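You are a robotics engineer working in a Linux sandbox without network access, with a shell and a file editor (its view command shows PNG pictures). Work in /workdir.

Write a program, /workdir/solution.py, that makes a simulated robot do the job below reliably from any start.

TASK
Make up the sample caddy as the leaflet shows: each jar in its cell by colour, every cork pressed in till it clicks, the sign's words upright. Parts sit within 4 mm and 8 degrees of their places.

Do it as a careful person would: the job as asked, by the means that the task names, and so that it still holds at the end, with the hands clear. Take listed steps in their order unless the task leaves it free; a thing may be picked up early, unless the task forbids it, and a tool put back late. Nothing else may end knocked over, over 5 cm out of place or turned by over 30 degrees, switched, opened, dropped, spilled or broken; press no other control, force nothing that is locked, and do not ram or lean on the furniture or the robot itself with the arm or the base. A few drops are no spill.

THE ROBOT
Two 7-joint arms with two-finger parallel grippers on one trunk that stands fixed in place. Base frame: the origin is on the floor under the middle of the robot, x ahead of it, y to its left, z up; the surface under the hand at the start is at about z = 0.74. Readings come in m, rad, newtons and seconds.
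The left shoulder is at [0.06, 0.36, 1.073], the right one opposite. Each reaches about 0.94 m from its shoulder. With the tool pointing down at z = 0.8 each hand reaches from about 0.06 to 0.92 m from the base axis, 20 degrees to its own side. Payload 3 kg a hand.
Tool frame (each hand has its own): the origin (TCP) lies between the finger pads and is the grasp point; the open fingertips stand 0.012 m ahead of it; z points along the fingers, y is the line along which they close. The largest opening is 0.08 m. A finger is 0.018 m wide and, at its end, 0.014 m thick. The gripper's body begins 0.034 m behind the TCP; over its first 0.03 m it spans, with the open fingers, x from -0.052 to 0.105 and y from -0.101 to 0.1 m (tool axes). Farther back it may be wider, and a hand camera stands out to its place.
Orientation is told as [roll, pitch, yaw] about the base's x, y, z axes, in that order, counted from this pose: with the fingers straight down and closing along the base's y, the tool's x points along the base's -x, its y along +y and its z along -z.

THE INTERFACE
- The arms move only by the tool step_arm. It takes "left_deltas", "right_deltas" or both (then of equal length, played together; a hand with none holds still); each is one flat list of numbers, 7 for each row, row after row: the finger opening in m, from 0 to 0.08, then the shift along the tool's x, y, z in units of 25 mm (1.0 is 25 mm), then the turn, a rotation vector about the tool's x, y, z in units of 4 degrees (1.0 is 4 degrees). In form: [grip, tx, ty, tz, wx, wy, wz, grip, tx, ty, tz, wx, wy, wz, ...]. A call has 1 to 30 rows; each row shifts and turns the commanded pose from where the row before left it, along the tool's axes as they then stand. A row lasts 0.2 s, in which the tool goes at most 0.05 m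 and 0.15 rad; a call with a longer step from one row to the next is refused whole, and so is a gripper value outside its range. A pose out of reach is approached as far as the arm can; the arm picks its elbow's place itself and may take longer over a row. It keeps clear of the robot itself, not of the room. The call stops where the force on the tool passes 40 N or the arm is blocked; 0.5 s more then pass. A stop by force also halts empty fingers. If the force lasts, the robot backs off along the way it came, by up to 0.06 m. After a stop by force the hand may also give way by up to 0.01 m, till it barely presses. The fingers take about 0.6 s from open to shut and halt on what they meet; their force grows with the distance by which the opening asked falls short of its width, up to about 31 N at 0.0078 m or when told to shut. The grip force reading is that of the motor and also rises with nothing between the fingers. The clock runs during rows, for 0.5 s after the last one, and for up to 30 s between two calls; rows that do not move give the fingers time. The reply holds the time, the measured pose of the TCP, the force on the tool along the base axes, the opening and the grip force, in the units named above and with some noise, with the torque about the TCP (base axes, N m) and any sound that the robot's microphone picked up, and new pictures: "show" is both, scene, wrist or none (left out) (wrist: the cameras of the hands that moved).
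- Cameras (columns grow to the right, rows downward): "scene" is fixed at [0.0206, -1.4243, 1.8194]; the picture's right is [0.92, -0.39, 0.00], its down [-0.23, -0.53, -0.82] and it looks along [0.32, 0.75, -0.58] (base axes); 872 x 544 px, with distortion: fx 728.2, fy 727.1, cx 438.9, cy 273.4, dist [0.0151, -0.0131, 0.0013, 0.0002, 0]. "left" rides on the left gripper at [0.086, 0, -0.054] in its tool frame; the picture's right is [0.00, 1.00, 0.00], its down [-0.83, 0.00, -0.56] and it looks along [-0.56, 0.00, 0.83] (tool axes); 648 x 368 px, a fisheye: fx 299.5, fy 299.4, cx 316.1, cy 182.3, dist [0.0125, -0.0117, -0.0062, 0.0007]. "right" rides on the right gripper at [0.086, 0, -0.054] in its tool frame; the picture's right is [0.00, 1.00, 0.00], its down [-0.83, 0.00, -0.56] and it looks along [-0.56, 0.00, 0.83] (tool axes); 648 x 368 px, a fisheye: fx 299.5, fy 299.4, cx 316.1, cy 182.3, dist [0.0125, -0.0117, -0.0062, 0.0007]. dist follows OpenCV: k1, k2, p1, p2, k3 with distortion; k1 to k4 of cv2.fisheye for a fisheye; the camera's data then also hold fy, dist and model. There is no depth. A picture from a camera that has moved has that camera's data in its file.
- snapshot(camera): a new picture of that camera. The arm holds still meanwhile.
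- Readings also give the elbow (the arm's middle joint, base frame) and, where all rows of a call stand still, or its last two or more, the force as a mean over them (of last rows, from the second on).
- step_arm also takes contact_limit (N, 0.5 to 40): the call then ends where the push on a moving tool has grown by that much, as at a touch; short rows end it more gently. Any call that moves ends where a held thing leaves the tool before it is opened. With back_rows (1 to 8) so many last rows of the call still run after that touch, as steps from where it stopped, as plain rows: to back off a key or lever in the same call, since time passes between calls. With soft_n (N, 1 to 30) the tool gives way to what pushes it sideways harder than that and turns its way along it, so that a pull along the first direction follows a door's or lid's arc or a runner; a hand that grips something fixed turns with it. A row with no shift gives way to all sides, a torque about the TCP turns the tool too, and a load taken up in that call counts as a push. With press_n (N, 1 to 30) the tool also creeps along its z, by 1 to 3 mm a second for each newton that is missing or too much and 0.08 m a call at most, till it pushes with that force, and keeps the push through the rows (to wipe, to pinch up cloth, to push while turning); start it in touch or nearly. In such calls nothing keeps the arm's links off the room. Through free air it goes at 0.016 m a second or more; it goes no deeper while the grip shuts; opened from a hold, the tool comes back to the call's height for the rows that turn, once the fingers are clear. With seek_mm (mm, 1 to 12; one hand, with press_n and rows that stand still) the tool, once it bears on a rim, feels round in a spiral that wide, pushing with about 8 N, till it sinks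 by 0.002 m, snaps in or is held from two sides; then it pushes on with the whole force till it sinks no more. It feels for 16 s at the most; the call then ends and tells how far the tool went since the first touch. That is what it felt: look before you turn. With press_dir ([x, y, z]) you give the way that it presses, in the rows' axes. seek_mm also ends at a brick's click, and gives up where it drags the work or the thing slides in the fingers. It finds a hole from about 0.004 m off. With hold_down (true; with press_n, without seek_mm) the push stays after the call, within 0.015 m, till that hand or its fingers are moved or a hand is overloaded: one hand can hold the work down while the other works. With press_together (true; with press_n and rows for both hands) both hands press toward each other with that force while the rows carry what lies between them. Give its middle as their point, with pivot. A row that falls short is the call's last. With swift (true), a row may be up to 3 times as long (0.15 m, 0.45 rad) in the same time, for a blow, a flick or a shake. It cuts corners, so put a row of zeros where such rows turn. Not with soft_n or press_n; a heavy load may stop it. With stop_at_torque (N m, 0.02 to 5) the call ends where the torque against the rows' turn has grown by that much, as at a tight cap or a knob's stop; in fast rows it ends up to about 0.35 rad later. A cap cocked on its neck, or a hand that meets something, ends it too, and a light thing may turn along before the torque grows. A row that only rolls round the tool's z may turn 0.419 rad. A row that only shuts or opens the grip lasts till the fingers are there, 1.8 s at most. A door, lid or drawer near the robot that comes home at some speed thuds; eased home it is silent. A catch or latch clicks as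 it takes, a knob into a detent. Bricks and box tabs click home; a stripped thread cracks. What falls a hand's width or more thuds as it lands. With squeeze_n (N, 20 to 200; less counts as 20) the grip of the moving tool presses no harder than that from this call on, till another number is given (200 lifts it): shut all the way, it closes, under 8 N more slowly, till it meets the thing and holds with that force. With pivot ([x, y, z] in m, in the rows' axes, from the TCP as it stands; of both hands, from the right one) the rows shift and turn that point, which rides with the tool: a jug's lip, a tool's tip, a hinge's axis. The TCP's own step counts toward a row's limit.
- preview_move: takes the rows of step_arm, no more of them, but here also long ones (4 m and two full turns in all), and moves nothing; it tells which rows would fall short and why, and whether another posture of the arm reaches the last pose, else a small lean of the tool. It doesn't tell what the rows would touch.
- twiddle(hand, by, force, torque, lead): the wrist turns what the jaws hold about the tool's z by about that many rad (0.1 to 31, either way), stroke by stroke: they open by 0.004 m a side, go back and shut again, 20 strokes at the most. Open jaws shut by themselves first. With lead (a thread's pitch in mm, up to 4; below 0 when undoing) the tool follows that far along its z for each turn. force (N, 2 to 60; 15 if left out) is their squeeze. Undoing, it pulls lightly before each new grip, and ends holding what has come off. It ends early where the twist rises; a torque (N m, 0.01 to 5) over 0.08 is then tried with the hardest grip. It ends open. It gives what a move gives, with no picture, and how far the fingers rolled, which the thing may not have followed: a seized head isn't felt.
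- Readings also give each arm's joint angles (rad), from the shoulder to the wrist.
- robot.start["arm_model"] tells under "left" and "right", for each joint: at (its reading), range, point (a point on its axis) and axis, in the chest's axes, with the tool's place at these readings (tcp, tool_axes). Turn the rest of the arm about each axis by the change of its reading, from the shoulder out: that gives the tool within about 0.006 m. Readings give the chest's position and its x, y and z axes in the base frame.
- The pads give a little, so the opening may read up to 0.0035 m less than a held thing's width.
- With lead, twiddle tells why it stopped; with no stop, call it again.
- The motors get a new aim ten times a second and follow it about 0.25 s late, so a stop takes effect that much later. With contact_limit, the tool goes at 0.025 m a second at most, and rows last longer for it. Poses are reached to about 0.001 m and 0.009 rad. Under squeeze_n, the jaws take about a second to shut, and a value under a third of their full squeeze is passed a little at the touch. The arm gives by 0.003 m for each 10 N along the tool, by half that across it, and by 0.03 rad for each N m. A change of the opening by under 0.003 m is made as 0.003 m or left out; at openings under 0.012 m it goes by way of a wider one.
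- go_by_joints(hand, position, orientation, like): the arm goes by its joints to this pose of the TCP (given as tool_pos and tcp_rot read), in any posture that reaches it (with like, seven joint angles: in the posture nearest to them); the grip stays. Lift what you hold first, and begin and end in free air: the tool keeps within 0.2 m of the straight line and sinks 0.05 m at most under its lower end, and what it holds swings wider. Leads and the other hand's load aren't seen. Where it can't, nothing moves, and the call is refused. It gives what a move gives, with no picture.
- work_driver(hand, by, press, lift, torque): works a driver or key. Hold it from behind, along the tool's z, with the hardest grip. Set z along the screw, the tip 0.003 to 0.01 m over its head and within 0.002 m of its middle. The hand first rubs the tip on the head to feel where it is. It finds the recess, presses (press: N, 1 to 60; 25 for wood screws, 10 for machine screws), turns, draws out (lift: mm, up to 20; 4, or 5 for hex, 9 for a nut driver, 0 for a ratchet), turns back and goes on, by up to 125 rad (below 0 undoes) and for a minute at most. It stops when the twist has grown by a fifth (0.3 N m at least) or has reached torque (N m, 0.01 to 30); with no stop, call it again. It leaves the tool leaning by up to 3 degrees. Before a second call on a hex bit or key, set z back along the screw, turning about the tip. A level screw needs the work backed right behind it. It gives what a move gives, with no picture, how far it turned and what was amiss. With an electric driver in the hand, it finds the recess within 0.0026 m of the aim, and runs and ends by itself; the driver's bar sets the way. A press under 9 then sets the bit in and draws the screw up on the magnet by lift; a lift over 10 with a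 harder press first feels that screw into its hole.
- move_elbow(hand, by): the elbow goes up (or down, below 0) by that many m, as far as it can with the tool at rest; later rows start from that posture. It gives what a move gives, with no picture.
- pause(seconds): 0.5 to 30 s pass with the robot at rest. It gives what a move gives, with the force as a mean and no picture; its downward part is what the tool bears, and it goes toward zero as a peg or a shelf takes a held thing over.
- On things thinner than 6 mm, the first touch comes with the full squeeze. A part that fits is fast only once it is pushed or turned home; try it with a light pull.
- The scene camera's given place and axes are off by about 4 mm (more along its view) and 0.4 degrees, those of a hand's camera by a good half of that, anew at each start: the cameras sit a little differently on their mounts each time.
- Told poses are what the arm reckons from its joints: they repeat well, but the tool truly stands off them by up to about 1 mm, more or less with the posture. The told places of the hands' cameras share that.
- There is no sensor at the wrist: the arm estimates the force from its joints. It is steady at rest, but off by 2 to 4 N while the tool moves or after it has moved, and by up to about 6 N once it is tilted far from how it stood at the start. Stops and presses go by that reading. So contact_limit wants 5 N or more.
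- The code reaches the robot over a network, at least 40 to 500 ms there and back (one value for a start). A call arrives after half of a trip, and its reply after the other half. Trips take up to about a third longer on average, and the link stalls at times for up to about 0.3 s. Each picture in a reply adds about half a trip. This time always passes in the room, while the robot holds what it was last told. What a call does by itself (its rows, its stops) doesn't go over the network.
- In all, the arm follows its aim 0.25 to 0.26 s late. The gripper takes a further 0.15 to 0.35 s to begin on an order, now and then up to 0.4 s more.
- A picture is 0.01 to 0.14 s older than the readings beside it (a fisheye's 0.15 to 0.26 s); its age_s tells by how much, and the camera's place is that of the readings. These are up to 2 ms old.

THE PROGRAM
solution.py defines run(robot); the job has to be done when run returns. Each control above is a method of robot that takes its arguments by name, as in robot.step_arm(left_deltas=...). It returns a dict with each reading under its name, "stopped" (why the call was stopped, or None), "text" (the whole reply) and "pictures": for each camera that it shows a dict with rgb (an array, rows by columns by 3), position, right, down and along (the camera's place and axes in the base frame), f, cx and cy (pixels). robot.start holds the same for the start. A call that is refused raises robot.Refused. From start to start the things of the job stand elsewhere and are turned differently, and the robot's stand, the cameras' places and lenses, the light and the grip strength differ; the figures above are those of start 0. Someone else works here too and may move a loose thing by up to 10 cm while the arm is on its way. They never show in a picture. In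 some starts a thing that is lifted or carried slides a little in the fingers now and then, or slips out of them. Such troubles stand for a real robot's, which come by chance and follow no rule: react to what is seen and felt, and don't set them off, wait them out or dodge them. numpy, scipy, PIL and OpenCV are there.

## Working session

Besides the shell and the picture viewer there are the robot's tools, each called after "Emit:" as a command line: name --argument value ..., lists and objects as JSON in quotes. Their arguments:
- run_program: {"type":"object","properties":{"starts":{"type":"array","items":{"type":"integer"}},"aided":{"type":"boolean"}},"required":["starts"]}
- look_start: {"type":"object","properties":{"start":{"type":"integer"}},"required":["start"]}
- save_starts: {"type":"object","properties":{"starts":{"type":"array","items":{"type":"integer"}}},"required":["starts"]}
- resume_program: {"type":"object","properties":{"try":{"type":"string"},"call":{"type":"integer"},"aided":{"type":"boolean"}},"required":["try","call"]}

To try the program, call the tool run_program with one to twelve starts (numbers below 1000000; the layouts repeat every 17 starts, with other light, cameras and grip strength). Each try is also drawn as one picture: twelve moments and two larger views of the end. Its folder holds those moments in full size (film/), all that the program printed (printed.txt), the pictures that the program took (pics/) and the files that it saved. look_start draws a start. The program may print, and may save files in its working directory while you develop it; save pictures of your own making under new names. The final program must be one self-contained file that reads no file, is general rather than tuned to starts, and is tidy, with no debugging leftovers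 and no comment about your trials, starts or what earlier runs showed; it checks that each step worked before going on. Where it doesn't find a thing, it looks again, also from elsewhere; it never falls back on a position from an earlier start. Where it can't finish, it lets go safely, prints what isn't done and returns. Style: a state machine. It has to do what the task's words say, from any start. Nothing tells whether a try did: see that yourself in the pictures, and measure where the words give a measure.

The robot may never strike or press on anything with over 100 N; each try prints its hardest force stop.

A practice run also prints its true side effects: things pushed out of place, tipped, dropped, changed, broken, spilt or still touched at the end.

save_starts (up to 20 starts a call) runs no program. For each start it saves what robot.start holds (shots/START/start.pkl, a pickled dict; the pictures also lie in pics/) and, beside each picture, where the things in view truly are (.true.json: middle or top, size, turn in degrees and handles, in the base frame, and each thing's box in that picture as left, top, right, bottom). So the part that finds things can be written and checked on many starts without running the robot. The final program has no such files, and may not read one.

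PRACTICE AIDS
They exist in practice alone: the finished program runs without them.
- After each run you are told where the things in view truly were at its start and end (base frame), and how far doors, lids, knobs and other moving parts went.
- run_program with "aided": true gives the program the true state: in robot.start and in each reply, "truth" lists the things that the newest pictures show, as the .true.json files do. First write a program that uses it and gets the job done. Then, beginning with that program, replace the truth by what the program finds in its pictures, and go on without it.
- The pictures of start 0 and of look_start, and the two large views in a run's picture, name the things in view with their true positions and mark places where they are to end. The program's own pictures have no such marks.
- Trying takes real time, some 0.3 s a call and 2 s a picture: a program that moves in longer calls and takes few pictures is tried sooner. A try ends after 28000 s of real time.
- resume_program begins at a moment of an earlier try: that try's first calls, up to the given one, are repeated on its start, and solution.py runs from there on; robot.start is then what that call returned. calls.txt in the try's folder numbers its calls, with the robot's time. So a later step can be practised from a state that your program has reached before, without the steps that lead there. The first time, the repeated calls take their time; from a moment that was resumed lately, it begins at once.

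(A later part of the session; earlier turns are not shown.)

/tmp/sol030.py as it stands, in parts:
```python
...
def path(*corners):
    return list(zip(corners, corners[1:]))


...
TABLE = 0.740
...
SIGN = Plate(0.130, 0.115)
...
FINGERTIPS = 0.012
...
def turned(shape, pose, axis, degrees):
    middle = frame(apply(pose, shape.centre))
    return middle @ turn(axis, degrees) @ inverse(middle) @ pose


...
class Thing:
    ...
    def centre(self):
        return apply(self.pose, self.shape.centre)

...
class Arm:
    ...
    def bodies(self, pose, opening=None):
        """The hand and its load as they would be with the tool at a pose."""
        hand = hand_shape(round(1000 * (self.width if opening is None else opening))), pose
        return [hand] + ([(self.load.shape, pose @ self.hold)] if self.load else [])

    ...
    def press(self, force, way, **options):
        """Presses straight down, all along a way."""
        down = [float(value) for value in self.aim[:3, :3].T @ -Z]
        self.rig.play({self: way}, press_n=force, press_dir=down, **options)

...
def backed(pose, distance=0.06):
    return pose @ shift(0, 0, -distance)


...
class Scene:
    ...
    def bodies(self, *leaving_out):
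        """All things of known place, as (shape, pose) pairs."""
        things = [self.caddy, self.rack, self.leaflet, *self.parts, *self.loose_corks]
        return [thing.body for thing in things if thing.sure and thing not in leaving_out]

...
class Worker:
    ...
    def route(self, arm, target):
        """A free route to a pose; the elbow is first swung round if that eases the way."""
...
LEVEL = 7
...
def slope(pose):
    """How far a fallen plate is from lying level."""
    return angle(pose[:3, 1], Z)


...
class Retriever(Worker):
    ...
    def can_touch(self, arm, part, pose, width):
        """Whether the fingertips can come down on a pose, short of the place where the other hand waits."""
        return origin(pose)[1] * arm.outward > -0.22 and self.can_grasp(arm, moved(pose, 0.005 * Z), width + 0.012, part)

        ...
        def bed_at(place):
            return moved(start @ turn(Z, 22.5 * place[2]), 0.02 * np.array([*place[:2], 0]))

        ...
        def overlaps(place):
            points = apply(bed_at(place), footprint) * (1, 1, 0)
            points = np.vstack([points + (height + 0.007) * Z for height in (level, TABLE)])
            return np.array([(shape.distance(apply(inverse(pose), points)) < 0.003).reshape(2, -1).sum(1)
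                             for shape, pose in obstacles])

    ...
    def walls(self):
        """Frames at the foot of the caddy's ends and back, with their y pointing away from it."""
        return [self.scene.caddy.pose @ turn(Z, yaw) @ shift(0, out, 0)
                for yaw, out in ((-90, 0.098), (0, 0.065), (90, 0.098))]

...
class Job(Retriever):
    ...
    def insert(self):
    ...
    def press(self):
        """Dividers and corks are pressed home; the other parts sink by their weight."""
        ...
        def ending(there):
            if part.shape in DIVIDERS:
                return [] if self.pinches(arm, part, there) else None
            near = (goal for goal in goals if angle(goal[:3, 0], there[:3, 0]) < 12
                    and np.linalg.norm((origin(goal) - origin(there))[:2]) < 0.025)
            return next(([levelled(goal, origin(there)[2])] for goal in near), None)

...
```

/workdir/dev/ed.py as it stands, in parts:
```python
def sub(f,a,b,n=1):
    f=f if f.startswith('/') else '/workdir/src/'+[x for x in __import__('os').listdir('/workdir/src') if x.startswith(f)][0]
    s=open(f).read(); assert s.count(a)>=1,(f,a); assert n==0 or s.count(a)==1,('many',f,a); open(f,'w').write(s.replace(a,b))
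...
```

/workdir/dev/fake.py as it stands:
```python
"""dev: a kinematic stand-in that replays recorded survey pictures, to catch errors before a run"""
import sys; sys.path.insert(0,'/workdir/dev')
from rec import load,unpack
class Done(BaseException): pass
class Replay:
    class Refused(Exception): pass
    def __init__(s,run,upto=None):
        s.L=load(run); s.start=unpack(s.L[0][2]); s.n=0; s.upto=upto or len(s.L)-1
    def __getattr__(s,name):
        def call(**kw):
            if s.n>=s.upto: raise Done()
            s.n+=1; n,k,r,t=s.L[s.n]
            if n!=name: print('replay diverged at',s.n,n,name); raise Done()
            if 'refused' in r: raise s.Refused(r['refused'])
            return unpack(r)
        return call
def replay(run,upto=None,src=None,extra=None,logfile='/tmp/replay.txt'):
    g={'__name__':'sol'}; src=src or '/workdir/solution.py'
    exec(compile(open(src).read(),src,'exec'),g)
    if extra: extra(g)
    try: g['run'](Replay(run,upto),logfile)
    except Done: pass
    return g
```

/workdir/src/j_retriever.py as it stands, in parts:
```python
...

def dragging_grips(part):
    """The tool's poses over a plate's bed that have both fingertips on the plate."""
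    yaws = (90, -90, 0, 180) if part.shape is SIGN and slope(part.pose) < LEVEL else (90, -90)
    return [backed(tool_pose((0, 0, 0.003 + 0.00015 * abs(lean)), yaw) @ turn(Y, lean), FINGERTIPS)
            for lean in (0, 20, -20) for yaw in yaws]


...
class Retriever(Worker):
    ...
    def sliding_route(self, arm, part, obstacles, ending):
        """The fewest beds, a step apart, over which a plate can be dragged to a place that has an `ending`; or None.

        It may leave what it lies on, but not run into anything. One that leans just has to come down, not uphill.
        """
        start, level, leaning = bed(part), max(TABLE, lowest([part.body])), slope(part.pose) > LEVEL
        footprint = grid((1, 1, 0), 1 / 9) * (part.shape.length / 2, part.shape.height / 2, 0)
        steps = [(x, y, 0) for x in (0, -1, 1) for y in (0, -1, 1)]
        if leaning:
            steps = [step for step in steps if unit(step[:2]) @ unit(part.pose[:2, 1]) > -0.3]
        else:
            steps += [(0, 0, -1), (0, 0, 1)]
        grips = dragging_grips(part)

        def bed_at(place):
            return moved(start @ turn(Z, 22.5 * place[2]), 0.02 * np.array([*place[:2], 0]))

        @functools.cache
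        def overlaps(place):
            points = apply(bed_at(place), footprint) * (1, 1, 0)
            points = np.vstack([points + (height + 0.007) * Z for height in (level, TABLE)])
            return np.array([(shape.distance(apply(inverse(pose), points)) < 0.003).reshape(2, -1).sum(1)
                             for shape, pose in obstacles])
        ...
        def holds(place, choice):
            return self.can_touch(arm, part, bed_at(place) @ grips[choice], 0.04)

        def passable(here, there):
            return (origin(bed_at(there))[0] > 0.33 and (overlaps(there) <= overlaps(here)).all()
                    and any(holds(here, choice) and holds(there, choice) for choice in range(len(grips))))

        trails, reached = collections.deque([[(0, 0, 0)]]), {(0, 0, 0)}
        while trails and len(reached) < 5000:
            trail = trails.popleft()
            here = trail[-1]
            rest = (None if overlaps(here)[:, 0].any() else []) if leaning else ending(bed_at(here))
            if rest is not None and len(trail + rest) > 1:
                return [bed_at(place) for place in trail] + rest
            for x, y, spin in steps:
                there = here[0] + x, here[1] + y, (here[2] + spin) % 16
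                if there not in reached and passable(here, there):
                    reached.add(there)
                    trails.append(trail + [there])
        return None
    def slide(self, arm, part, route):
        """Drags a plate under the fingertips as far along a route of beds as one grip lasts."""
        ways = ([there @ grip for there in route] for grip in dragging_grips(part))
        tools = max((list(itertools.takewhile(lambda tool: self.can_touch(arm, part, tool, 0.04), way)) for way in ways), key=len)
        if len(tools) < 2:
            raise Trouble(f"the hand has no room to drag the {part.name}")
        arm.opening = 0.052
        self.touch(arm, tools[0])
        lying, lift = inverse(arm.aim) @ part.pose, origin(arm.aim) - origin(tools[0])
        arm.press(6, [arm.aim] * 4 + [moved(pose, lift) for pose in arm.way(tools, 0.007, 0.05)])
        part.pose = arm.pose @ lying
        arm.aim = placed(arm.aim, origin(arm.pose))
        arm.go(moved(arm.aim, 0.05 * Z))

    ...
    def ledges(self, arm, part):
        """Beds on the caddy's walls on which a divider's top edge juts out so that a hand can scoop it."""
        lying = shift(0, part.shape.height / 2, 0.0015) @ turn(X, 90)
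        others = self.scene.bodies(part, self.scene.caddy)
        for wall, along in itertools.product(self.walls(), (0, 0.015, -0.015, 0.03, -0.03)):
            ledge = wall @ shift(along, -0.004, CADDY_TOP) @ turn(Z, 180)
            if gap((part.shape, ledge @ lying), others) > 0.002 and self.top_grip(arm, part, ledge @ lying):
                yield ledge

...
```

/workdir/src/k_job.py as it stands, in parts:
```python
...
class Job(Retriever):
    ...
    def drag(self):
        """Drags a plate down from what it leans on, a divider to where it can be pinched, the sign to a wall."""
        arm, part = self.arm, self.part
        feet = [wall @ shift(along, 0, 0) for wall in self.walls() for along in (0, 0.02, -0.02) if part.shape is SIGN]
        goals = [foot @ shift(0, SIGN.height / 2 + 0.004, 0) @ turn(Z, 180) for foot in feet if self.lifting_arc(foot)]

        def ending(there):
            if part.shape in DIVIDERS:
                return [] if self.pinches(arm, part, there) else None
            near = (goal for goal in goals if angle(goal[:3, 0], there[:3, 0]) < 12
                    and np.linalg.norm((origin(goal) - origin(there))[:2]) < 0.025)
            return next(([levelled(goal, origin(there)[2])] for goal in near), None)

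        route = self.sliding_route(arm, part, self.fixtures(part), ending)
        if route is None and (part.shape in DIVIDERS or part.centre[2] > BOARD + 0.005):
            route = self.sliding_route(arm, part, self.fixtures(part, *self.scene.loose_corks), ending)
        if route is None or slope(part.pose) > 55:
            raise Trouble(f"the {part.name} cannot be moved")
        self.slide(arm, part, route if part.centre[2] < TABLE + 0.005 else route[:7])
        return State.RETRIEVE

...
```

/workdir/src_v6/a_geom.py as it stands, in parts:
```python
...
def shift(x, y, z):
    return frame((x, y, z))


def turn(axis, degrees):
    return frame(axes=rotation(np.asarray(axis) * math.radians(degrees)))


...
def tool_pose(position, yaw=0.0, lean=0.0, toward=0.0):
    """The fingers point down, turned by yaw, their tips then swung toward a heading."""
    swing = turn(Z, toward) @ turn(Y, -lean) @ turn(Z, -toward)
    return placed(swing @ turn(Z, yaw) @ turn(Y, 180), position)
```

```bash
cd /workdir; cat src/c_parts.py src/f_arm.py
```

```text
# ------------------------------------------------------------------ the things of the job

TABLE = 0.740
BOARD = 0.748

# The caddy's frame lies on the table under its middle: x toward the spoon, y toward the sign.
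CADDY_FLOOR, CADDY_TOP = 0.014, 0.044
CAVITY_X, CAVITY_Y = (-0.088, 0.056), (-0.055, 0.040)
CAVITY_MIDDLE = (-0.016, -0.0075)
CELL_PITCH = 0.049
SLOT_MIDDLE = (-0.016, 0.056)
SPOON_HOLE = (0.080, -0.0075)

# The leaflet's view from above: (column from the spoon's end, row from the sign's side).
CELLS = {"red": (0, 0), "yellow": (1, 0), "green": (2, 0),
         "blue": (0, 1), "orange": (1, 1), "purple": (2, 1)}

LEAFLET_LEAN = 28
TABLE_COLOUR = (60, 81, 66)

# Middle and half width of the hue in degrees, then the ranges of saturation and value.
COLOURS = {
    "red": (1, 12, (0.50, 1), (0.12, 1)),
    "orange": (23, 8, (0.68, 1), (0.25, 1)),
    "yellow": (49, 10, (0.62, 1), (0.20, 1)),
    "green": (118, 22, (0.39, 1), (0.10, 1)),
    "blue": (222, 18, (0.35, 1), (0.12, 1)),
    "purple": (277, 28, (0.22, 1), (0.10, 1)),
    "tan": (34, 12, (0.20, 0.66), (0.25, 1)),
    "pale": (39, 6.5, (0.25, 0.52), (0.15, 1)),
    "wood": (29, 14, (0.28, 0.8), (0.10, 1)),
    "table": (137, 40, (0.13, 0.45), (0.08, 1)),
    "white": (0, 180, (0, 0.2), (0.3, 1)),
    "dark": (0, 180, (0, 0.35), (0, 0.22)),
}


def caddy_shape():
    xs, ys, up = (-0.098, 0.098), (-0.065, 0.065), (0, CADDY_TOP)
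    walls = [box(xs, ys, (0, CADDY_FLOOR))]
    walls += [box(xs, pair, up) for pair in zip(ys, CAVITY_Y)]
    walls += [box(pair, ys, up) for pair in zip(xs, CAVITY_X)]
    (x, y), half = SLOT_MIDDLE, np.array([-1, 1])
    lines = rectangle(xs, ys, CADDY_TOP) + rectangle(CAVITY_X, CAVITY_Y, CADDY_TOP)
    lines += rectangle(x + 0.0655 * half, y + 0.0019 * half, CADDY_TOP)
    lines += rectangle(CAVITY_X, CAVITY_Y, CADDY_FLOOR) + circle(*SPOON_HOLE, CADDY_TOP, 0.0055)
    return Blocks(walls, lines)


def rack_shape():
    """The rack's frame lies on its board under the sign, with the axes of the plates."""
    rails = [box((-0.083, 0.083), (y - 0.009, y + 0.009), (0, height))
             for y, height in ((0, 0.025), (-0.045, 0.012), (-0.09, 0.012), (-0.135, 0.012))]
    solids = rails + [box((0.133, 0.167), (-0.067, -0.033), (0, 0.025))]
    board = box((-0.10, 0.20), (-0.305, 0.025), (TABLE - BOARD, 0))
    return Blocks(solids + [board], sum(map(box_edges, solids + [board]), []), 0.008)


def leaflet_shape():
    """The sheet's rim, its printed border and the easel's foot; the frame leans with it, at its lower left corner."""
    lines = [((0, y, 0), apply(turn(Y, -LEAFLET_LEAN), (0.12, y, 0))) for y in (0, -0.42)]
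    for inset in (0, 0.01):
        lines += path((0, -inset, 0.3), (0, -inset, inset), (0, inset - 0.42, inset), (0, inset - 0.42, 0.3))
    return Blocks([box((0, 0.25), (-0.42, 0), (0, 0.42))], lines, 0.008)


def plate_figure(plate, marked, plain, printed=()):
    """The lines along a plate make one piece and those across it another; `printed` are the (xs, zs) of boxes on it."""
    boxes = [((-plate.length / 2, plate.length / 2), (0, plate.height)), *printed]
    return Figure(0.003, [[[(x, z) for x in xs] for xs, zs in boxes for z in zs],
                          [[(x, z) for z in zs] for xs, zs in boxes for x in xs]], marked, plain, 0.004)


def sign_figure():
    """The sign is plain but for its two lines of words."""
    def rules(*heights):
        return [[(-0.048, z), (0.048, z)] for z in heights]

    words = [((-0.0505, 0.0505), (0.091, 0.1045)), ((-0.0435, 0.0435), (0.076, 0.083))]
    return plate_figure(SIGN, rules(0.094, 0.101), rules(0.014, 0.035, 0.055), words)


def divider_figure(plate, notches, low, high):
    """A divider is plain but for its notches."""
    ends = (-plate.length / 2, *notches, plate.length / 2)
    return plate_figure(plate, [[(x, low), (x, high)] for x in notches],
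                        [[(a + 0.008, z), (b - 0.008, z)] for a, b in zip(ends, ends[1:]) for z in (0.01, 0.02, 0.03)])


def spoon_figure():
    handle = [(-0.005, 0.077), (-0.005, 0.002), (0, -0.001), (0.005, 0.002), (0.005, 0.077)]
    bowl = [(0.0125 * math.sin(a), 0.0945 - 0.016 * math.cos(a)) for a in np.linspace(0, 2 * math.pi, 25)]
    return Figure(0.010, [[handle], [bowl]], [bowl], [[(x, 0.01), (x, 0.07)] for x in (-0.017, 0.017)])


@functools.lru_cache(maxsize=None)
def hand_shape(opening_mm):
    """The fingers, the gripper's body, its camera and the wrist, in the tool frame."""
    solids = [box((-0.034, 0.034), (-0.103, 0.103), (-0.11, -0.034)),
              box((0.034, 0.105), (-0.02, 0.02), (-0.08, -0.036)),
              box((-0.052, 0.052), (-0.052, 0.052), (-0.26, -0.055))]
    for side in (-1, 1):
        for across, zs in (((0, 0.0145), (-0.007, 0.012)), ((0.004, 0.023), (-0.014, -0.003)),
                           ((0.010, 0.036), (-0.034, -0.011))):
            solids.append(box((-0.009, 0.009), side * (np.add(across, opening_mm / 2000)), zs))
    return Blocks(solids)


CADDY = caddy_shape()
RACK = rack_shape()
JAR_BOARD = Blocks([RACK.boxes[-1]], box_edges(RACK.boxes[-1]), 0.008)
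LEAFLET = leaflet_shape()
LONG_DIVIDER = Plate(0.151, 0.040, 0.002)
SHORT_DIVIDER = Plate(0.102, 0.040, 0.002)
DIVIDERS = (LONG_DIVIDER, SHORT_DIVIDER)
SIGN = Plate(0.130, 0.115)
JAR = Lathe([(0.0198, 0), (0.0213, 0.002), (0.0213, 0.0405), (0.0155, 0.0465), (0.0155, 0.060)],
            [(0.0208, 0.0005), (0.0155, 0.060), (0.0123, 0.060)])
CORK = Lathe([(0.0112, 0), (0.012, 0.009), (0.016, 0.0091), (0.016, 0.0215), (0.0147, 0.023)],
             [(0.0112, 0), (0.0158, 0.0091), (0.0155, 0.0225)], 0.0025)
SPOON = Lathe([(0.002, 0), (0.005, 0.004), (0.005, 0.075), (0.012, 0.085), (0.012, 0.099), (0.003, 0.109)],
              [(0.003, 0.001)])
ON_JAR = shift(0, 0, 0.051)
FINGERTIPS = 0.012
PLATE_WIDTHS = (0.001, 0.005)

# The leans from upright at which round things come to rest.
TILTS = {JAR: (0, 20, 90), CORK: (0, 20, 62, 92, 180)}

FIGURES = {
    LONG_DIVIDER: divider_figure(LONG_DIVIDER, (-CELL_PITCH / 2, CELL_PITCH / 2), 0.019, 0.038),
    SHORT_DIVIDER: divider_figure(SHORT_DIVIDER, (0,), 0.002, 0.021),
    SIGN: sign_figure(),
    SPOON: spoon_figure(),
}

# What colour a figure shows at which of its points, and on what share of them at least.
TINTS = {FIGURES[plate]: [(FIGURES[plate].plain, "pale", 0.5)] for plate in DIVIDERS}
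TINTS[FIGURES[SIGN]] = [(FIGURES[SIGN].marked, "white", 0.15), (FIGURES[SIGN].plain, "table", 0.6)]
TINTS[FIGURES[SPOON]] = [(np.outer(np.linspace(0.005, 0.1, 20), Z), "tan", 0.6)]

# The heights at which a fallen plate may lie: the table, a board, the rails, the caddy, dividers, corks.
LEVELS = (TABLE, BOARD, BOARD + 0.012, BOARD + 0.025, TABLE + CADDY_TOP, BOARD + 0.040, TABLE + 0.088)

# How near to its seat the hand takes a part at most, and how near shows that the part has gone in.
DEPTHS = {LONG_DIVIDER: (0.0, 0.010), SHORT_DIVIDER: (0.016, 0.019), JAR: (-0.001, 0.012),
          CORK: (0.0, 0.0055), SPOON: (-0.002, 0.005), SIGN: (-0.002, 0.005)}


# ------------------------------------------------------------------ the robot

SWIVELS = (0, 0.3, -0.3, 0.6, -0.6)
STILL_ROWS = 3


class Trouble(Exception):
    """A step did not work out."""


class Thing:
    """Something on the table; `sure` is false while it has to be looked for."""

    def __init__(self, name, shape, pose=None):
        self.name, self.shape, self.pose = name, shape, pose
        self.sure = pose is not None

    @property
    def body(self):
        return self.shape, self.pose

    @property
    def centre(self):
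        return apply(self.pose, self.shape.centre)

    def seen_at(self, pose):
        self.pose, self.sure = pose, True

    def missed(self, why):
        self.sure = False
        return Trouble(f"the {self.name} {why}")


class Chain:
    """An arm's joints, as the robot describes them. The third joint's angle is called the swivel."""

    # Balls that cover the forearm: how far each lies from the elbow toward the wrist, and their radii.
    SHARES, RADII = np.array([0, 0.5, 1]), np.array([0.13, 0.105, 0.09])

    def __init__(self, model, chest):
        self.points, self.axes = apply(chest, model["point"]), unit(model["axis"]) @ chest[:3, :3].T
        self.rest, (self.low, self.high) = np.array(model["at"]), np.transpose(model["range"])
        self.tool = chest @ frame(model["tcp"], np.transpose(model["tool_axes"]))

    def forward(self, joints):
        """The tool's pose, and a point and a direction for each joint's axis."""
        pose, points, axes = np.eye(4), [], []
        for point, axis, change in zip(self.points, self.axes, joints - self.rest):
            points.append(apply(pose, point))
            axes.append(pose[:3, :3] @ axis)
            swing = rotation(axis * change)
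            pose = pose @ frame(point - swing @ point, swing)
        return pose @ self.tool, np.array(points), np.array(axes)

    def solve(self, target, joints, swivel=None, rounds=8):
        """The joints that reach a pose by the least change, with a given swivel if any."""
        for _ in range(rounds):
            pose, points, axes = self.forward(joints)
            miss = np.r_[origin(target) - origin(pose), rotation_vector(target[:3, :3] @ pose[:3, :3].T)]
            slopes = np.hstack([np.cross(axes, origin(pose) - points), axes]).T
            if swivel is not None:
                slopes, miss = np.vstack([slopes, np.eye(7)[2]]), np.r_[miss, swivel - joints[2]]
            if abs(miss).max() < 0.001:
                break
            change = slopes.T @ np.linalg.solve(slopes @ slopes.T + 1e-4 * np.eye(len(miss)), miss)
            joints = joints + change / max(1, abs(change).max() / 0.4)
        return joints

    def track(self, way, joints, swivel=None):
        return [joints := self.solve(pose, joints, swivel, 3) for pose in way]

    def strain(self, way, postures, obstacles):
        """Zero while the arm gets to each pose with its forearm free and its joints at ease; 1 is too much."""
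        poses, points, _ = map(np.array, zip(*map(self.forward, postures)))
        postures = np.array(postures)
        balls = (points[:, 3:4] + self.SHARES[:, None] * (points[:, 4:5] - points[:, 3:4])).reshape(-1, 3)
        overlap = max((self.RADII - shape.distance(apply(inverse(pose), balls)).reshape(-1, 3)).max()
                      for shape, pose in obstacles)
        spare = np.minimum(postures - self.low, self.high - postures).min()
        miss = np.linalg.norm(poses[:, :3, 3] - np.array(way)[:, :3, 3], axis=1).max()
        return (max(0, overlap / 0.02) + np.clip(1 - spare / 0.15, 0, 3) / 3 + max(0, miss / 0.015 - 0.2)
                + np.clip(abs(postures[:, 2]).max() - 0.7, 0, 0.5))


class Rig:
    """Both arms, the robot's latest reply, and whether a click has been heard."""

    def __init__(self, robot):
        self.robot, self.reply = robot, robot.start
        self.left, self.right = Arm(self, "left"), Arm(self, "right")
        self.arms = (self.left, self.right)
        self.clicked = False

    def other(self, arm):
        return self.left if arm is self.right else self.right

    def call(self, control, ways, **options):
        """Makes one call that takes arms along their ways, and takes note of what came of it."""
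        try:
            self.reply = control(**options)
        except self.robot.Refused as refusal:
            raise Trouble(str(refusal)) from refusal
        self.clicked |= any(sound in self.reply["text"].partition("heard:")[2] for sound in ("snap", "click"))
        for arm, way in ways.items():
            arm.follow(way, pressing="press_n" in options)
        for arm in self.arms:
            if (lost := arm.lost_load()) and arm in ways:
                raise Trouble(f"the {lost.name} has slipped out of the fingers")

    def play(self, ways, look=False, **options):
        """Takes arms through their lists of poses, a row for each; gives the new views, if any."""
        count = max(map(len, ways.values())) + STILL_ROWS * look
        ways = {arm: way + way[-1:] * (count - len(way)) for arm, way in ways.items()}
        for first in range(0, count, 30):
            parts = {arm: way[first:first + 30] for arm, way in ways.items()}
            rows = {f"{arm.side}_deltas": arm.rows(part) for arm, part in parts.items()}
            if look and first + 30 >= count:
                options["show"] = "wrist"
            self.call(self.robot.step_arm, parts, **rows, **options)
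            if self.reply["stopped"]:
                break
        return [self.view(arm) for arm in ways if "show" in options]

    def view(self, arm):
        loads = [each.load.body for each in self.arms if each.load]
        return View(self.reply["pictures"][arm.side], arm.mount, arm.gains, [each.hand for each in self.arms] + loads)

    def travel(self, routes, look=False, step=0.04):
        """Moves arms through free air, each by way of its own list of poses."""
        views = self.play({arm: arm.way([arm.aim] + route, step) for arm, route in routes.items()}, look)
        if self.reply["stopped"]:
            raise Trouble(self.reply["stopped"])
        for arm, route in routes.items():
            if np.linalg.norm(origin(arm.pose) - origin(route[-1])) > 0.025:
                raise Trouble(f"the {arm.side} hand fell short of its aim")
        return views


class Arm:
    """One arm: its readings, the pose it was last told (`aim`), and what it holds.

    `hold` is the load's pose in the tool frame.
    """

    def __init__(self, rig, side):
        self.rig, self.side = rig, side
        self.outward = 1 if side == "left" else -1
        chest = frame(rig.reply["chest position"], np.transpose(rig.reply["chest axes"]))
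        self.chain = Chain(rig.reply["arm_model"][side], chest)
        self.shoulder = self.chain.points[0]
        self.aim, self.opening = self.pose, 0.08
        self.mount, self.gains = np.eye(4), white_balance(rig.reply["pictures"][side])
        self.load, self.hold, self.held_width = None, None, None
        self.first_view = View(rig.reply["pictures"][side], self.mount, self.gains, [])
        self.camera_in_tool = inverse(self.pose) @ self.first_view.told

    @property
    def pose(self):
        axes = Rotation.from_euler("xyz", self.rig.reply[f"{self.side}_tcp_rot"]).as_matrix()
        return frame(self.rig.reply[f"{self.side}_tool_pos"], axes) @ turn(Y, 180)

    @property
    def joints(self):
        return np.array(self.rig.reply[f"{self.side}_joint angles"])

    @property
    def width(self):
        return self.rig.reply[f"{self.side}_gripper_width"]

    @property
    def hand(self):
        return hand_shape(round(1000 * self.width)), self.pose

    def bodies(self, pose, opening=None):
        """The hand and its load as they would be with the tool at a pose."""
        hand = hand_shape(round(1000 * (self.width if opening is None else opening))), pose
        return [hand] + ([(self.load.shape, pose @ self.hold)] if self.load else [])

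    def imagined_view(self, pose, blockers):
        view = copy.copy(self.first_view)
        view.camera, view.blockers = pose @ self.camera_in_tool, self.bodies(pose) + blockers
        return view

    # ---- reach

    def attitude(self, pose):
        """The tool's swing from straight down and its yaw (rad), the yaw as the wrist can turn to it."""
        swing = swing_between(-Z, pose[:3, 2])[:3, :3]
        middle = heading(swing.T @ self.wrist(pose)[1]) - 45 * self.outward
        return np.r_[rotation_vector(swing)[:2], math.radians(middle + self.wrist_turn(pose))]

    def wrist(self, pose):
        """The wrist's place from the shoulder, and the way from it to the tool's axis."""
        along = pose[:3, 2]
        flange = origin(pose) - 0.207 * along - self.shoulder
        out = unit(flange - along * (flange @ along))
        return flange - 0.088 * out, out

    def stretch(self, pose):
        """How far the wrist is from the shoulder; the straight arm spans 0.72 m."""
        return np.linalg.norm(self.wrist(pose)[0])

    def wrist_turn(self, pose):
        """About how far the last joint stands from the middle of its range."""
        return wrapped(heading(-self.wrist(pose)[1] @ pose[:3, :3]) + 45 * self.outward)

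    def reaches(self, *poses):
        """A quick test of reach; `fits` is the thorough one."""
        return all(0.26 < self.stretch(pose) < 0.716 and abs(self.wrist_turn(pose)) < 152 for pose in poses)

    def fits(self, pose, obstacles):
        way = self.way([self.chain.tool, pose], 0.1, 0.3)
        postures = (self.chain.track(way + [pose], self.chain.rest, swivel)[-1:] for swivel in (None, *SWIVELS))
        return any(self.chain.strain([pose], posture, obstacles) < 0.05 for posture in postures)

    def strain(self, route, obstacles, swivel=None):
        """The strain along a route, if the arm takes the given swivel at its first pose."""
        way = self.way(route)
        joints = self.chain.solve(route[0], self.chain.solve(route[0], self.joints), swivel)
        return self.chain.strain(way, self.chain.track(way, joints), obstacles)

    def effort(self, pose):
        return np.linalg.norm(self.attitude(pose) - self.attitude(self.aim))

    # ---- moves

    def way(self, route, step=0.04, swing=0.125):
        """A pose for each row, straight from the first pose of the route through the others."""
        poses = []
        for start, end in zip(route, route[1:]):
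            before, after = (np.r_[origin(pose), self.attitude(pose)] for pose in (start, end))
            change = after - before
            count = math.ceil(max(np.linalg.norm(change[:3]) / step, np.linalg.norm(change[3:]) / swing, 0.1))
            for x, y, z, swing_x, swing_y, yaw in np.linspace(before, after, count + 1)[1:]:
                poses.append(frame((x, y, z), rotation((swing_x, swing_y, 0)) @ rotation(Z * yaw)) @ turn(Y, 180))
        return poses

    def rows(self, way):
        steps = [inverse(before) @ after for before, after in zip([self.aim] + way, way)]
        opening = 0.0 if self.load else min(self.opening, 0.08)
        return [float(value) for step in steps for value in
                (opening, *origin(step) / 0.025, *np.degrees(rotation_vector(step[:3, :3])) / 4)]

    def follow(self, way, pressing):
        """Brings the aim up to date after a call. A press shifts it unseen, which shows in the next free move."""
        reply, pose = self.rig.reply, self.pose
        if "commanded pose is now the measured" in reply["text"]:
            self.aim = pose
        elif reply["stopped"]:
            spots = [placed(end, origin(start) + share * (origin(end) - origin(start)))
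                     for start, end in zip([self.aim] + way, way) for share in np.linspace(0, 1, 21)]
            self.aim = min(spots, key=lambda spot: np.linalg.norm(origin(spot) - origin(pose))
                           + 0.1 * np.linalg.norm(spot[:3, :3] - pose[:3, :3]))
        else:
            self.aim = way[-1]
        if not pressing and np.linalg.norm(reply[f"{self.side}_ft_force"]) < 6:
            if np.linalg.norm(origin(pose) - origin(self.aim)) > 0.0018:
                self.aim = placed(self.aim, origin(pose))
            if np.linalg.norm(rotation_vector(pose[:3, :3].T @ self.aim[:3, :3])) > 0.012:
                self.aim = placed(pose, origin(self.aim))

    def go(self, *route, look=False, step=0.04):
        return self.rig.travel({self: list(route)}, look, step)

    def creep(self, target, limit=9, step=0.01):
        """Goes slowly to a pose and tells whether it got there without a touch."""
        self.rig.play({self: self.way([self.aim, target], step)}, contact_limit=limit)
        return not self.rig.reply["stopped"]

    def steer(self, target):
        """Moves by the measured miss, which is finer than aiming at the target itself."""
        swing = target[:3, :3] @ self.pose[:3, :3].T
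        if np.linalg.norm(rotation_vector(swing)) < 0.004:
            swing = np.eye(3)
        self.go(frame(origin(self.aim) + origin(target) - origin(self.pose), swing @ self.aim[:3, :3]))

    def press(self, force, way, **options):
        """Presses straight down, all along a way."""
        down = [float(value) for value in self.aim[:3, :3].T @ -Z]
        self.rig.play({self: way}, press_n=force, press_dir=down, **options)

    def swivel_to(self, swivel):
        """Swings the elbow round, in steps so small that the tool stays where it is."""
        aim, start = self.aim, self.joints[2]
        orientation = Rotation.from_matrix((aim @ turn(Y, 180))[:3, :3]).as_euler("xyz")
        for value in np.linspace(start, swivel, math.ceil(abs(swivel - start) / 0.45) + 1)[1:]:
            like = self.chain.solve(aim, self.joints, value)
            self.rig.call(self.rig.robot.go_by_joints, {self: [aim]}, hand=self.side, position=origin(aim).tolist(),
                          orientation=orientation.tolist(), like=like.tolist())

    # ---- the fingers

    def jaws(self, opening):
        """Opens or shuts the fingers; a jolt halts them, so after one they are told again."""
        self.opening = opening
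        self.rig.play({self: [self.aim]})
        if self.rig.reply["stopped"]:
            self.rig.play({self: [self.aim]})

    def take(self, thing, hold):
        self.load, self.hold, self.held_width = thing, hold, self.width
        thing.seen_at(self.pose @ hold)

    def lost_load(self):
        """Keeps track of the load, and gives it if it has left the fingers."""
        load = self.load
        if load:
            load.pose = self.pose @ self.hold
            if self.width < 0.4 * self.held_width:
                self.load, load.sure = None, False
        return None if self.load else load

    def release(self, opening):
        self.load = None
        self.jaws(opening)
```

```bash
cd /workdir; cat dev/toy.py; cat dev/x5.py; cat dev/mp.py; python3 dev/mp.py 030_start153:61 030_start154:43 030_start158:88 030_start159:51 030_start152:123 030_start160:95
```

```text
"""dev: the planning alone, on a kinematic robot whose world does what the program expects"""
import sys, pickle, time, os; sys.path.insert(0,'/workdir/dev')
from fake import Replay
from rec import unpack
import glob
exec(compile(''.join(open(f).read() for f in sorted(glob.glob('/workdir/src/[a-z]_*.py'))),'src','exec'),globals())
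class Toy:
    class Refused(Exception): pass
    def __init__(s,j):
        s.j=j; s.r=dict(j.rig.reply); s.r['pictures']=j.rig.robot.start['pictures']; s.pose={a.side:a.aim for a in j.rig.arms}; s.shut={'left':0,'right':0}; s.n=0; s.low=[]
    def out(s,**k):
        s.n+=1; s.r=dict(s.r,text='',stopped=None)
        for a in s.j.rig.arms:
            P=s.pose[a.side]; s.r[a.side+'_tool_pos']=origin(P).tolist(); s.r[a.side+'_tcp_rot']=Rotation.from_matrix((P@turn(Y,180))[:3,:3]).as_euler('xyz').tolist(); s.r[a.side+'_ft_force']=[0,0,0]
        return s.r
    def step_arm(s,**k):
        s.r=dict(s.r)
        for a in s.j.rig.arms:
            if (rows:=k.get(a.side+'_deltas')):
                q=np.array(s.r[a.side+'_joint angles'])
                for g,*v in np.reshape(rows,(-1,7)):
                    s.pose[a.side]=s.pose[a.side]@frame(np.array(v[:3])*.025,rotation(np.radians(np.array(v[3:])*4))); q=a.chain.solve(s.pose[a.side],q,None,3)
                s.r[a.side+'_joint angles']=q.tolist(); s.r[a.side+'_gripper_width']=g if g>0 else s.shut[a.side]; s.r['time_s']+=len(rows)/7*.2+1
        return s.out()
    def go_by_joints(s,hand,like,**k): s.r=dict(s.r); s.r[hand+'_joint angles']=like; return s.out()
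def scene_of(run): return pickle.load(open('/workdir/data/toy_%s.pkl'%run,'rb'))
LOG=[]
def wrap(owner,name,f):
    g=getattr(owner,name); setattr(owner,name,lambda *a,**k: f(g,*a,**k))
def job_of(run):
    d=scene_of(run)
    class R: start=unpack(d['start'])
    j=Job(R); s=j.scene; j.rig.reply=d['reply']
    for a,p in zip(j.rig.arms,d['aims']): a.aim=p
    s.area=d['area']; s.room=[(room_shape(s.area),np.eye(4))]; s.set_caddy(d['caddy']); s.set_rack(d['rack']); s.boards=d['boards']; j.rack_trail=[origin(d['rack'])]
    if d['leaflet'] is not None: s.leaflet.seen_at(d['leaflet'])
    for c,p in d['jars'].items():
        if p is not None: s.jars[c].seen_at(p)
    s.overview=d['spots']; j.unseen=[Thing('cork',CORK,p) for p in d['corks']]
    j.rig.robot=Toy(j); return j
colour_map=lambda views,*a: views
Rig.view=lambda rig,arm: arm.imagined_view(arm.pose,[])
for n in ('see_caddy','see_rack','see_leaflet'): setattr(Scene,n,lambda *a: None)
Scene.see_load=lambda s,arm,v: arm.load.pose
Worker.watch=lambda *a: []
settle=lambda shape,pose,*a,**k:(1,pose)
search=lambda shape,poses,*a,**k:(1,poses[len(poses)//2])
fit=lambda shape,pose,*a,**k:pose
match=lambda *a,**k:[1]
def see_fallen(s,part,*a):
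    P=part.pose
    if getattr(part,'slid',0):
        part.slid=0; F=FIGURES[part.shape]; c=part.centre; P=lying(part.shape,*c[:2],heading(P[:3,0]),TABLE); obs=JOB[0].fixtures(part)
        pts=apply(P,F.centre+grid((part.shape.length/2,0,part.shape.height/2),.005))
        for l in sorted(LEVELS):
            if min(sh.distance(apply(inverse(q),pts*(1,1,0)+(l+.002)*Z)).min() for sh,q in obs)>0: break
        P=moved(P,Z*(l-TABLE))
    elif angle(P[:3,2],Z)>80 and angle(P[:3,1],Z)<5:
        foot=lowest([(FIGURES[part.shape],P)]); P=moved(P,Z*(min(LEVELS,key=lambda l:abs(l-foot))-foot))
    part.seen_at(P@turn(Z,180*(P[2,1]<0)))
Scene.see_fallen=see_fallen
def _w(g,j,arm,thing,x,widths): j.rig.robot.shut[arm.side]=np.mean(widths); return g(j,arm,thing,x,widths)
wrap(Job,'close_on',_w); wrap(Job,'grip_fallen',_w)
def lying(shape,x,y,yaw,level,flip=0):
    P=turn(Z,yaw)@turn(X,90); F=FIGURES[shape]
    return centred(F,moved(P,Z*(level-lowest([(F,P)]))),np.array([x,y,0]))
def go(j,verbose=False,until=None):
    state=State.CHOOSE; trace=[]
    while state is not State.END and state is not State.RETURN_RACK and len(trace)<200:
        if state is not State.CHOOSE: trace.append(state.name.lower())
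        if verbose: print(state.name,j.part and j.part.name,j.part and np.round(j.part.centre,3),j.part and round(heading(j.part.pose[:3,0])))
        try: state=getattr(j,state.name.lower())()
        except Trouble as t:
            trace.append('!'+str(t)); 
            if verbose: print('TROUBLE',t)
            if sum(x[0]=='!' for x in trace)>2: break
            state=j.after(t,state)
    return trace

def see_corks(s,views):
    j=JOB[0]; s.loose_corks+=j.unseen; j.unseen=[]
Scene.see_corks=see_corks
JOB=[None]
_jo=job_of
def job_of(run): JOB[0]=_jo(run); return JOB[0]

def _sl(g,j,arm,part,route):
    r=g(j,arm,part,route); part.slid=1
wrap(Job,'slide',_sl)
# ---- dev: the real state machine from a moment at which things have fallen
def _from(robot,run,call,lost,skip_round=True):
    _LOG[0]=open('log.txt','w'); now=robot.start
    rec=Rec(robot,('/workdir/runs/'+run,call)); j=Job(rec); _J[0]=j; s=j.scene
    j.survey(); j.bring_caddy(); j.calibrate(); j.fetch_rack()
    rec._old=[]; rec.n=call; j.rig.reply=now; log('---- resumed',rec.diverged)
    for arm in j.rig.arms: arm.aim=arm.pose
    for part,spot in lost(s):
        part.in_rack=None; part.pose=centred(part.shape,part.pose,np.r_[spot,0]); part.sure=False
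    if skip_round: j.given_up|=set(s.corks)|set(s.jars.values())
    return j
def _go(j,state=None):
    state=state or State.CHOOSE
    try:
        while state is not State.END:
            try: state=getattr(j,state.name.lower())()
            except Trouble as t: state=j.after(t,state)
            if j.rig.reply['time_s']>_UNTIL: break
            if j.part and state is State.CHOOSE and (j.troubles[State.CHOOSE,j.part]>=_TRIES or j.part.shifts>5) and j.part not in j.given_up: state=State.GIVE_UP
    except Exception: log(traceback.format_exc()); print('EXC',traceback.format_exc().splitlines()[-1][:200])
    log('END')
_TRIES=2
import sys; sys.path.insert(0,'/workdir/dev')
from rec import *
ims=[]
for spec in sys.argv[1:]:
    run,ns=spec.split(':'); L=load('/workdir/runs/029_start'+run if '_' not in run else '/workdir/runs/'+run)
    for n in map(int,ns.split(',')):
        r=unpack(L[n][2])
        for k,v in (r.get('pictures') or {}).items():
            im=np.ascontiguousarray(v['rgb'][...,::-1]); im=(255*(im/255)**.75).astype(np.uint8); cv2.putText(im,'%s %d %s'%(run,n,k),(40,20),0,.6,(255,255,255),2); ims.append(im)
while len(ims)%2: ims.append(0*ims[0])
cv2.imwrite('/workdir/v/a.png',np.vstack([np.hstack(ims[i:i+2]) for i in range(0,len(ims),2)]))
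```

View /workdir/v/a.png

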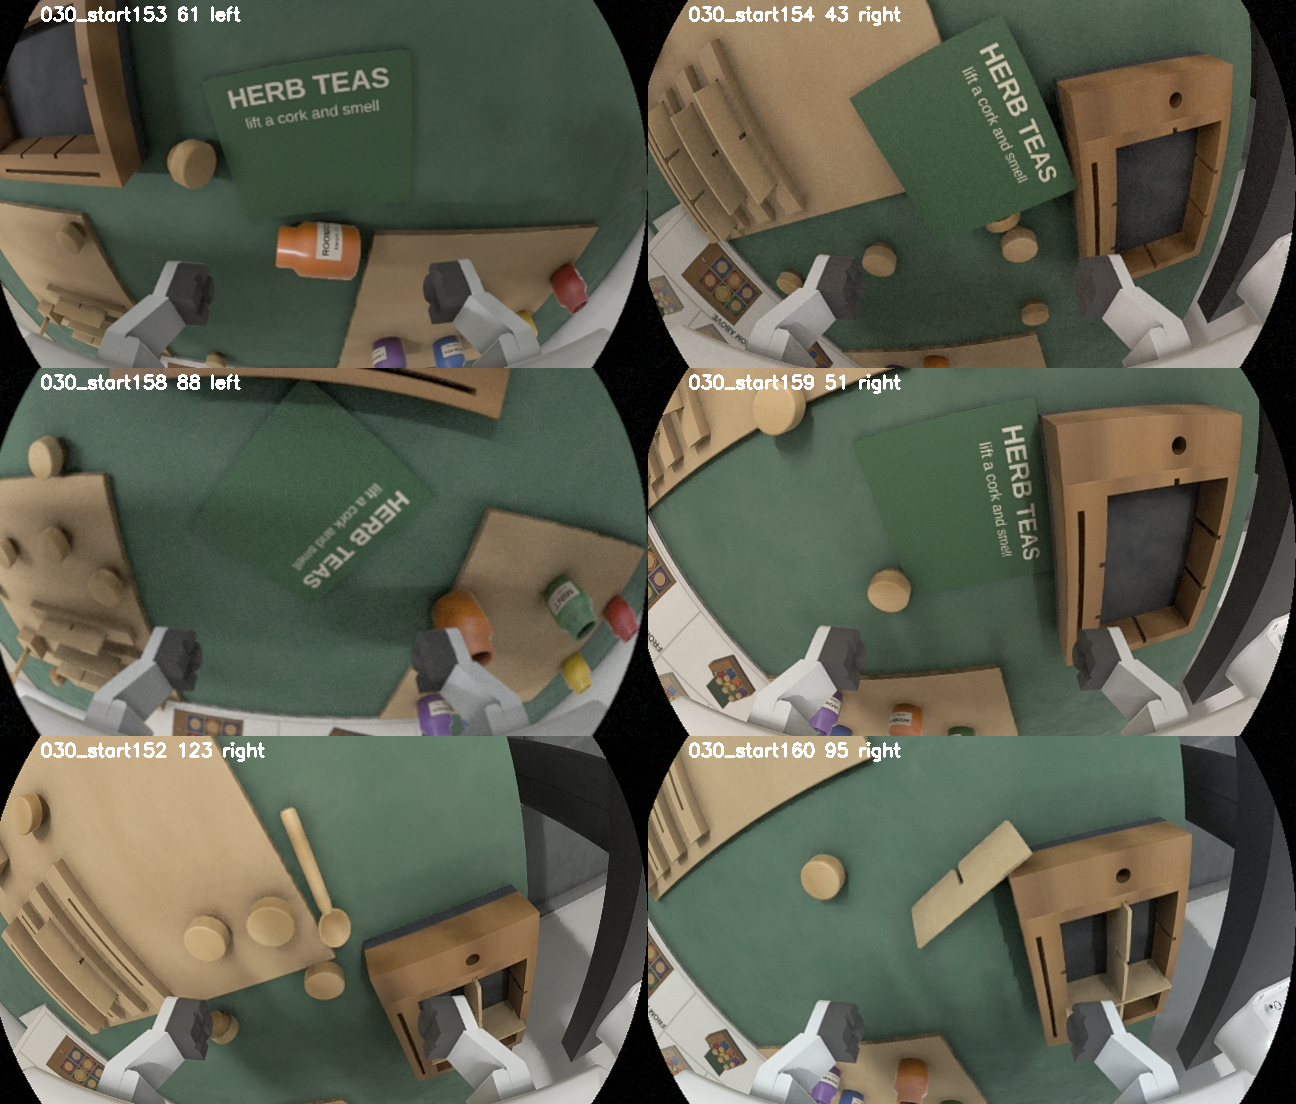

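```bash
cd /workdir; cp -r src src_v7; cat dev/ed.py; cat dev/t84.py | head -50; cat > /tmp/e1.py <<'EOF'
import sys; sys.path.insert(0,'/workdir/dev')
from ed import *
sub('j_','''def dragging_grips(part):
    """The tool's poses over a plate's bed that have both fingertips on the plate."""
    yaws = (90, -90, 0, 180) if part.shape is SIGN and slope(part.pose) < LEVEL else (90, -90)
    return [backed(tool_pose((0, 0, 0.003 + 0.00015 * abs(lean)), yaw) @ turn(Y, lean), FINGERTIPS)
            for lean in (0, 20, -20) for yaw in yaws]
''','''def on_table(part):
    return part.centre[2] < TABLE + 0.005 and slope(part.pose) < LEVEL


def dragging_grips(part):
    """The fingers' spread, and the tool's poses over a plate's bed that have both fingertips on the plate.

    The table holds the sign against a turn unless the fingers press wide apart and close to one edge.
    """
    spread, spots = 0.04, [(0, 0, 90)]
    if part.shape is SIGN and on_table(part):
        spread, spots = 0.06, [(0.053, 0, 0), (-0.053, 0, 0), (0, 0.046, 90), (0, -0.046, 90)]
    return spread, [backed(tool_pose((x, y, 0.003 + 0.00015 * abs(lean)), yaw + flip) @ turn(Y, lean), FINGERTIPS)
                    for lean in (0, 20, -20) for x, y, yaw in spots for flip in (0, 180)]
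''')
sub('j_','''        It may leave what it lies on, but not run into anything. One that leans just has to come down, not uphill.
''','''        It may leave what it lies on, but not run into anything. One that leans just has to come down, not uphill,
        and the sign has to get onto the table before it is turned.
''')
sub('j_','''        else:
            steps += [(0, 0, -1), (0, 0, 1)]
        grips = dragging_grips(part)
''','''        elif part.shape is SIGN and on_table(part):
            steps += [(0, 0, -1), (0, 0, 1)]
        perched = leaning or (part.shape is SIGN and not on_table(part))
        spread, grips = dragging_grips(part)
''')
sub('j_','bed_at(place) @ grips[choice], 0.04)','bed_at(place) @ grips[choice], spread)')
sub('j_','rest = (None if overlaps(here)[:, 0].any() else []) if leaning else ending(bed_at(here))','rest = (None if overlaps(here)[:, 0 if leaning else 1].any() else []) if perched else ending(bed_at(here))')
sub('j_','''        ways = ([there @ grip for there in route] for grip in dragging_grips(part))
        tools = max((list(itertools.takewhile(lambda tool: self.can_touch(arm, part, tool, 0.04), way)) for way in ways), key=len)
''','''        spread, grips = dragging_grips(part)
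        tools = max((list(itertools.takewhile(lambda tool: self.can_touch(arm, part, tool, spread),
                                              (there @ grip for there in route))) for grip in grips), key=len)
''')
sub('j_','arm.opening = 0.052\n','arm.opening = spread + 0.012\n')
sub('j_','arm.press(6, [arm.aim] * 4','arm.press(9 if on_table(part) else 6, [arm.aim] * 4')
sub('k_','route if part.centre[2] < TABLE + 0.005 else route[:7]','route if on_table(part) else route[:7]')
sub('j_','''        """Beds on the caddy's walls on which a divider's top edge juts out so that a hand can scoop it."""
        lying = shift(0, part.shape.height / 2, 0.0015) @ turn(X, 90)
        others = self.scene.bodies(part, self.scene.caddy)
        for wall, along in itertools.product(self.walls(), (0, 0.015, -0.015, 0.03, -0.03)):
''','''        """Beds on the caddy's broad end on which a divider's top edge juts out so that a hand can scoop it."""
        lying = shift(0, part.shape.height / 2, 0.0015) @ turn(X, 90)
        others = self.scene.bodies(part, self.scene.caddy)
        end, back, _ = self.walls()
        for wall, along in [(end, along) for along in (0, 0.015, -0.015, 0.03, -0.03)] + [(back, 0.07)]:
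''')
EOF
python3 /tmp/e1.py; grep -n "def tool_pose" -A8 src/a_geom.py; cat dev/build.sh
```

```text
def sub(f,a,b,n=1):
    f=f if f.startswith('/') else '/workdir/src/'+[x for x in __import__('os').listdir('/workdir/src') if x.startswith(f)][0]
    s=open(f).read(); assert s.count(a)>=1,(f,a); assert n==0 or s.count(a)==1,('many',f,a); open(f,'w').write(s.replace(a,b))
def between(f,a,b,new):
    f='/workdir/src/'+[x for x in __import__('os').listdir('/workdir/src') if x.startswith(f)][0]
    s=open(f).read(); i=s.index(a); k=s.index(b,i+1); open(f,'w').write(s[:i]+new+s[k:])
from t73 import *
def _sl(g,j,arm,part,route):
    r=g(j,arm,part,route); print('   slide',arm.side,r,[(*(np.round(origin(b)[:2]*1e3).astype(int).tolist()),round(heading(-b[:3,1]))) for b in route]); return r
wrap(Job,'slide',_sl)
for k,(run,name,t) in enumerate(cases()):
    if str(k)!=sys.argv[1]: continue
    full,flip=int(sys.argv[2]),int(sys.argv[3])
    z=t['foot_top_z'][0]; z=.748 if .744<z<.75 else z
    j,part=setup(run,name,lambda sh,s: lying(sh,*t['centre'][:2],t['yaw']+flip,z)); s=j.scene
    if full:
        j.unseen=[]
        for p in s.parts[:-1]: p.in_rack=None; p.stage=Stage.DONE; p.seen_at(s.caddy.pose@p.seat)
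    print(origin(s.caddy.pose),origin(s.rack.pose),[ (origin(b),heading(b[:3,0])) for b in s.boards],[np.round(c.centre[:2],2) for c in j.unseen])
    tr=go(j); print(tr)
105:def tool_pose(position, yaw=0.0, lean=0.0, toward=0.0):
106-    """The fingers point down, turned by yaw, their tips then swung toward a heading."""
107-    swing = turn(Z, toward) @ turn(Y, -lean) @ turn(Z, -toward)
108-    return placed(swing @ turn(Z, yaw) @ turn(Y, 180), position)
109-
110-
#!/bin/bash
cd /workdir; cat src/[a-z]_*.py > solution.py
if [ "$1" != final ]; then cat dev/rec.py >> solution.py; grep -v -e '^sys.path.insert' -e '^from rec import' dev/hook.py >> solution.py; fi
if [ -n "$2" ]; then cat $2 >> solution.py; fi
python3 -m py_compile solution.py && wc -l solution.py
```

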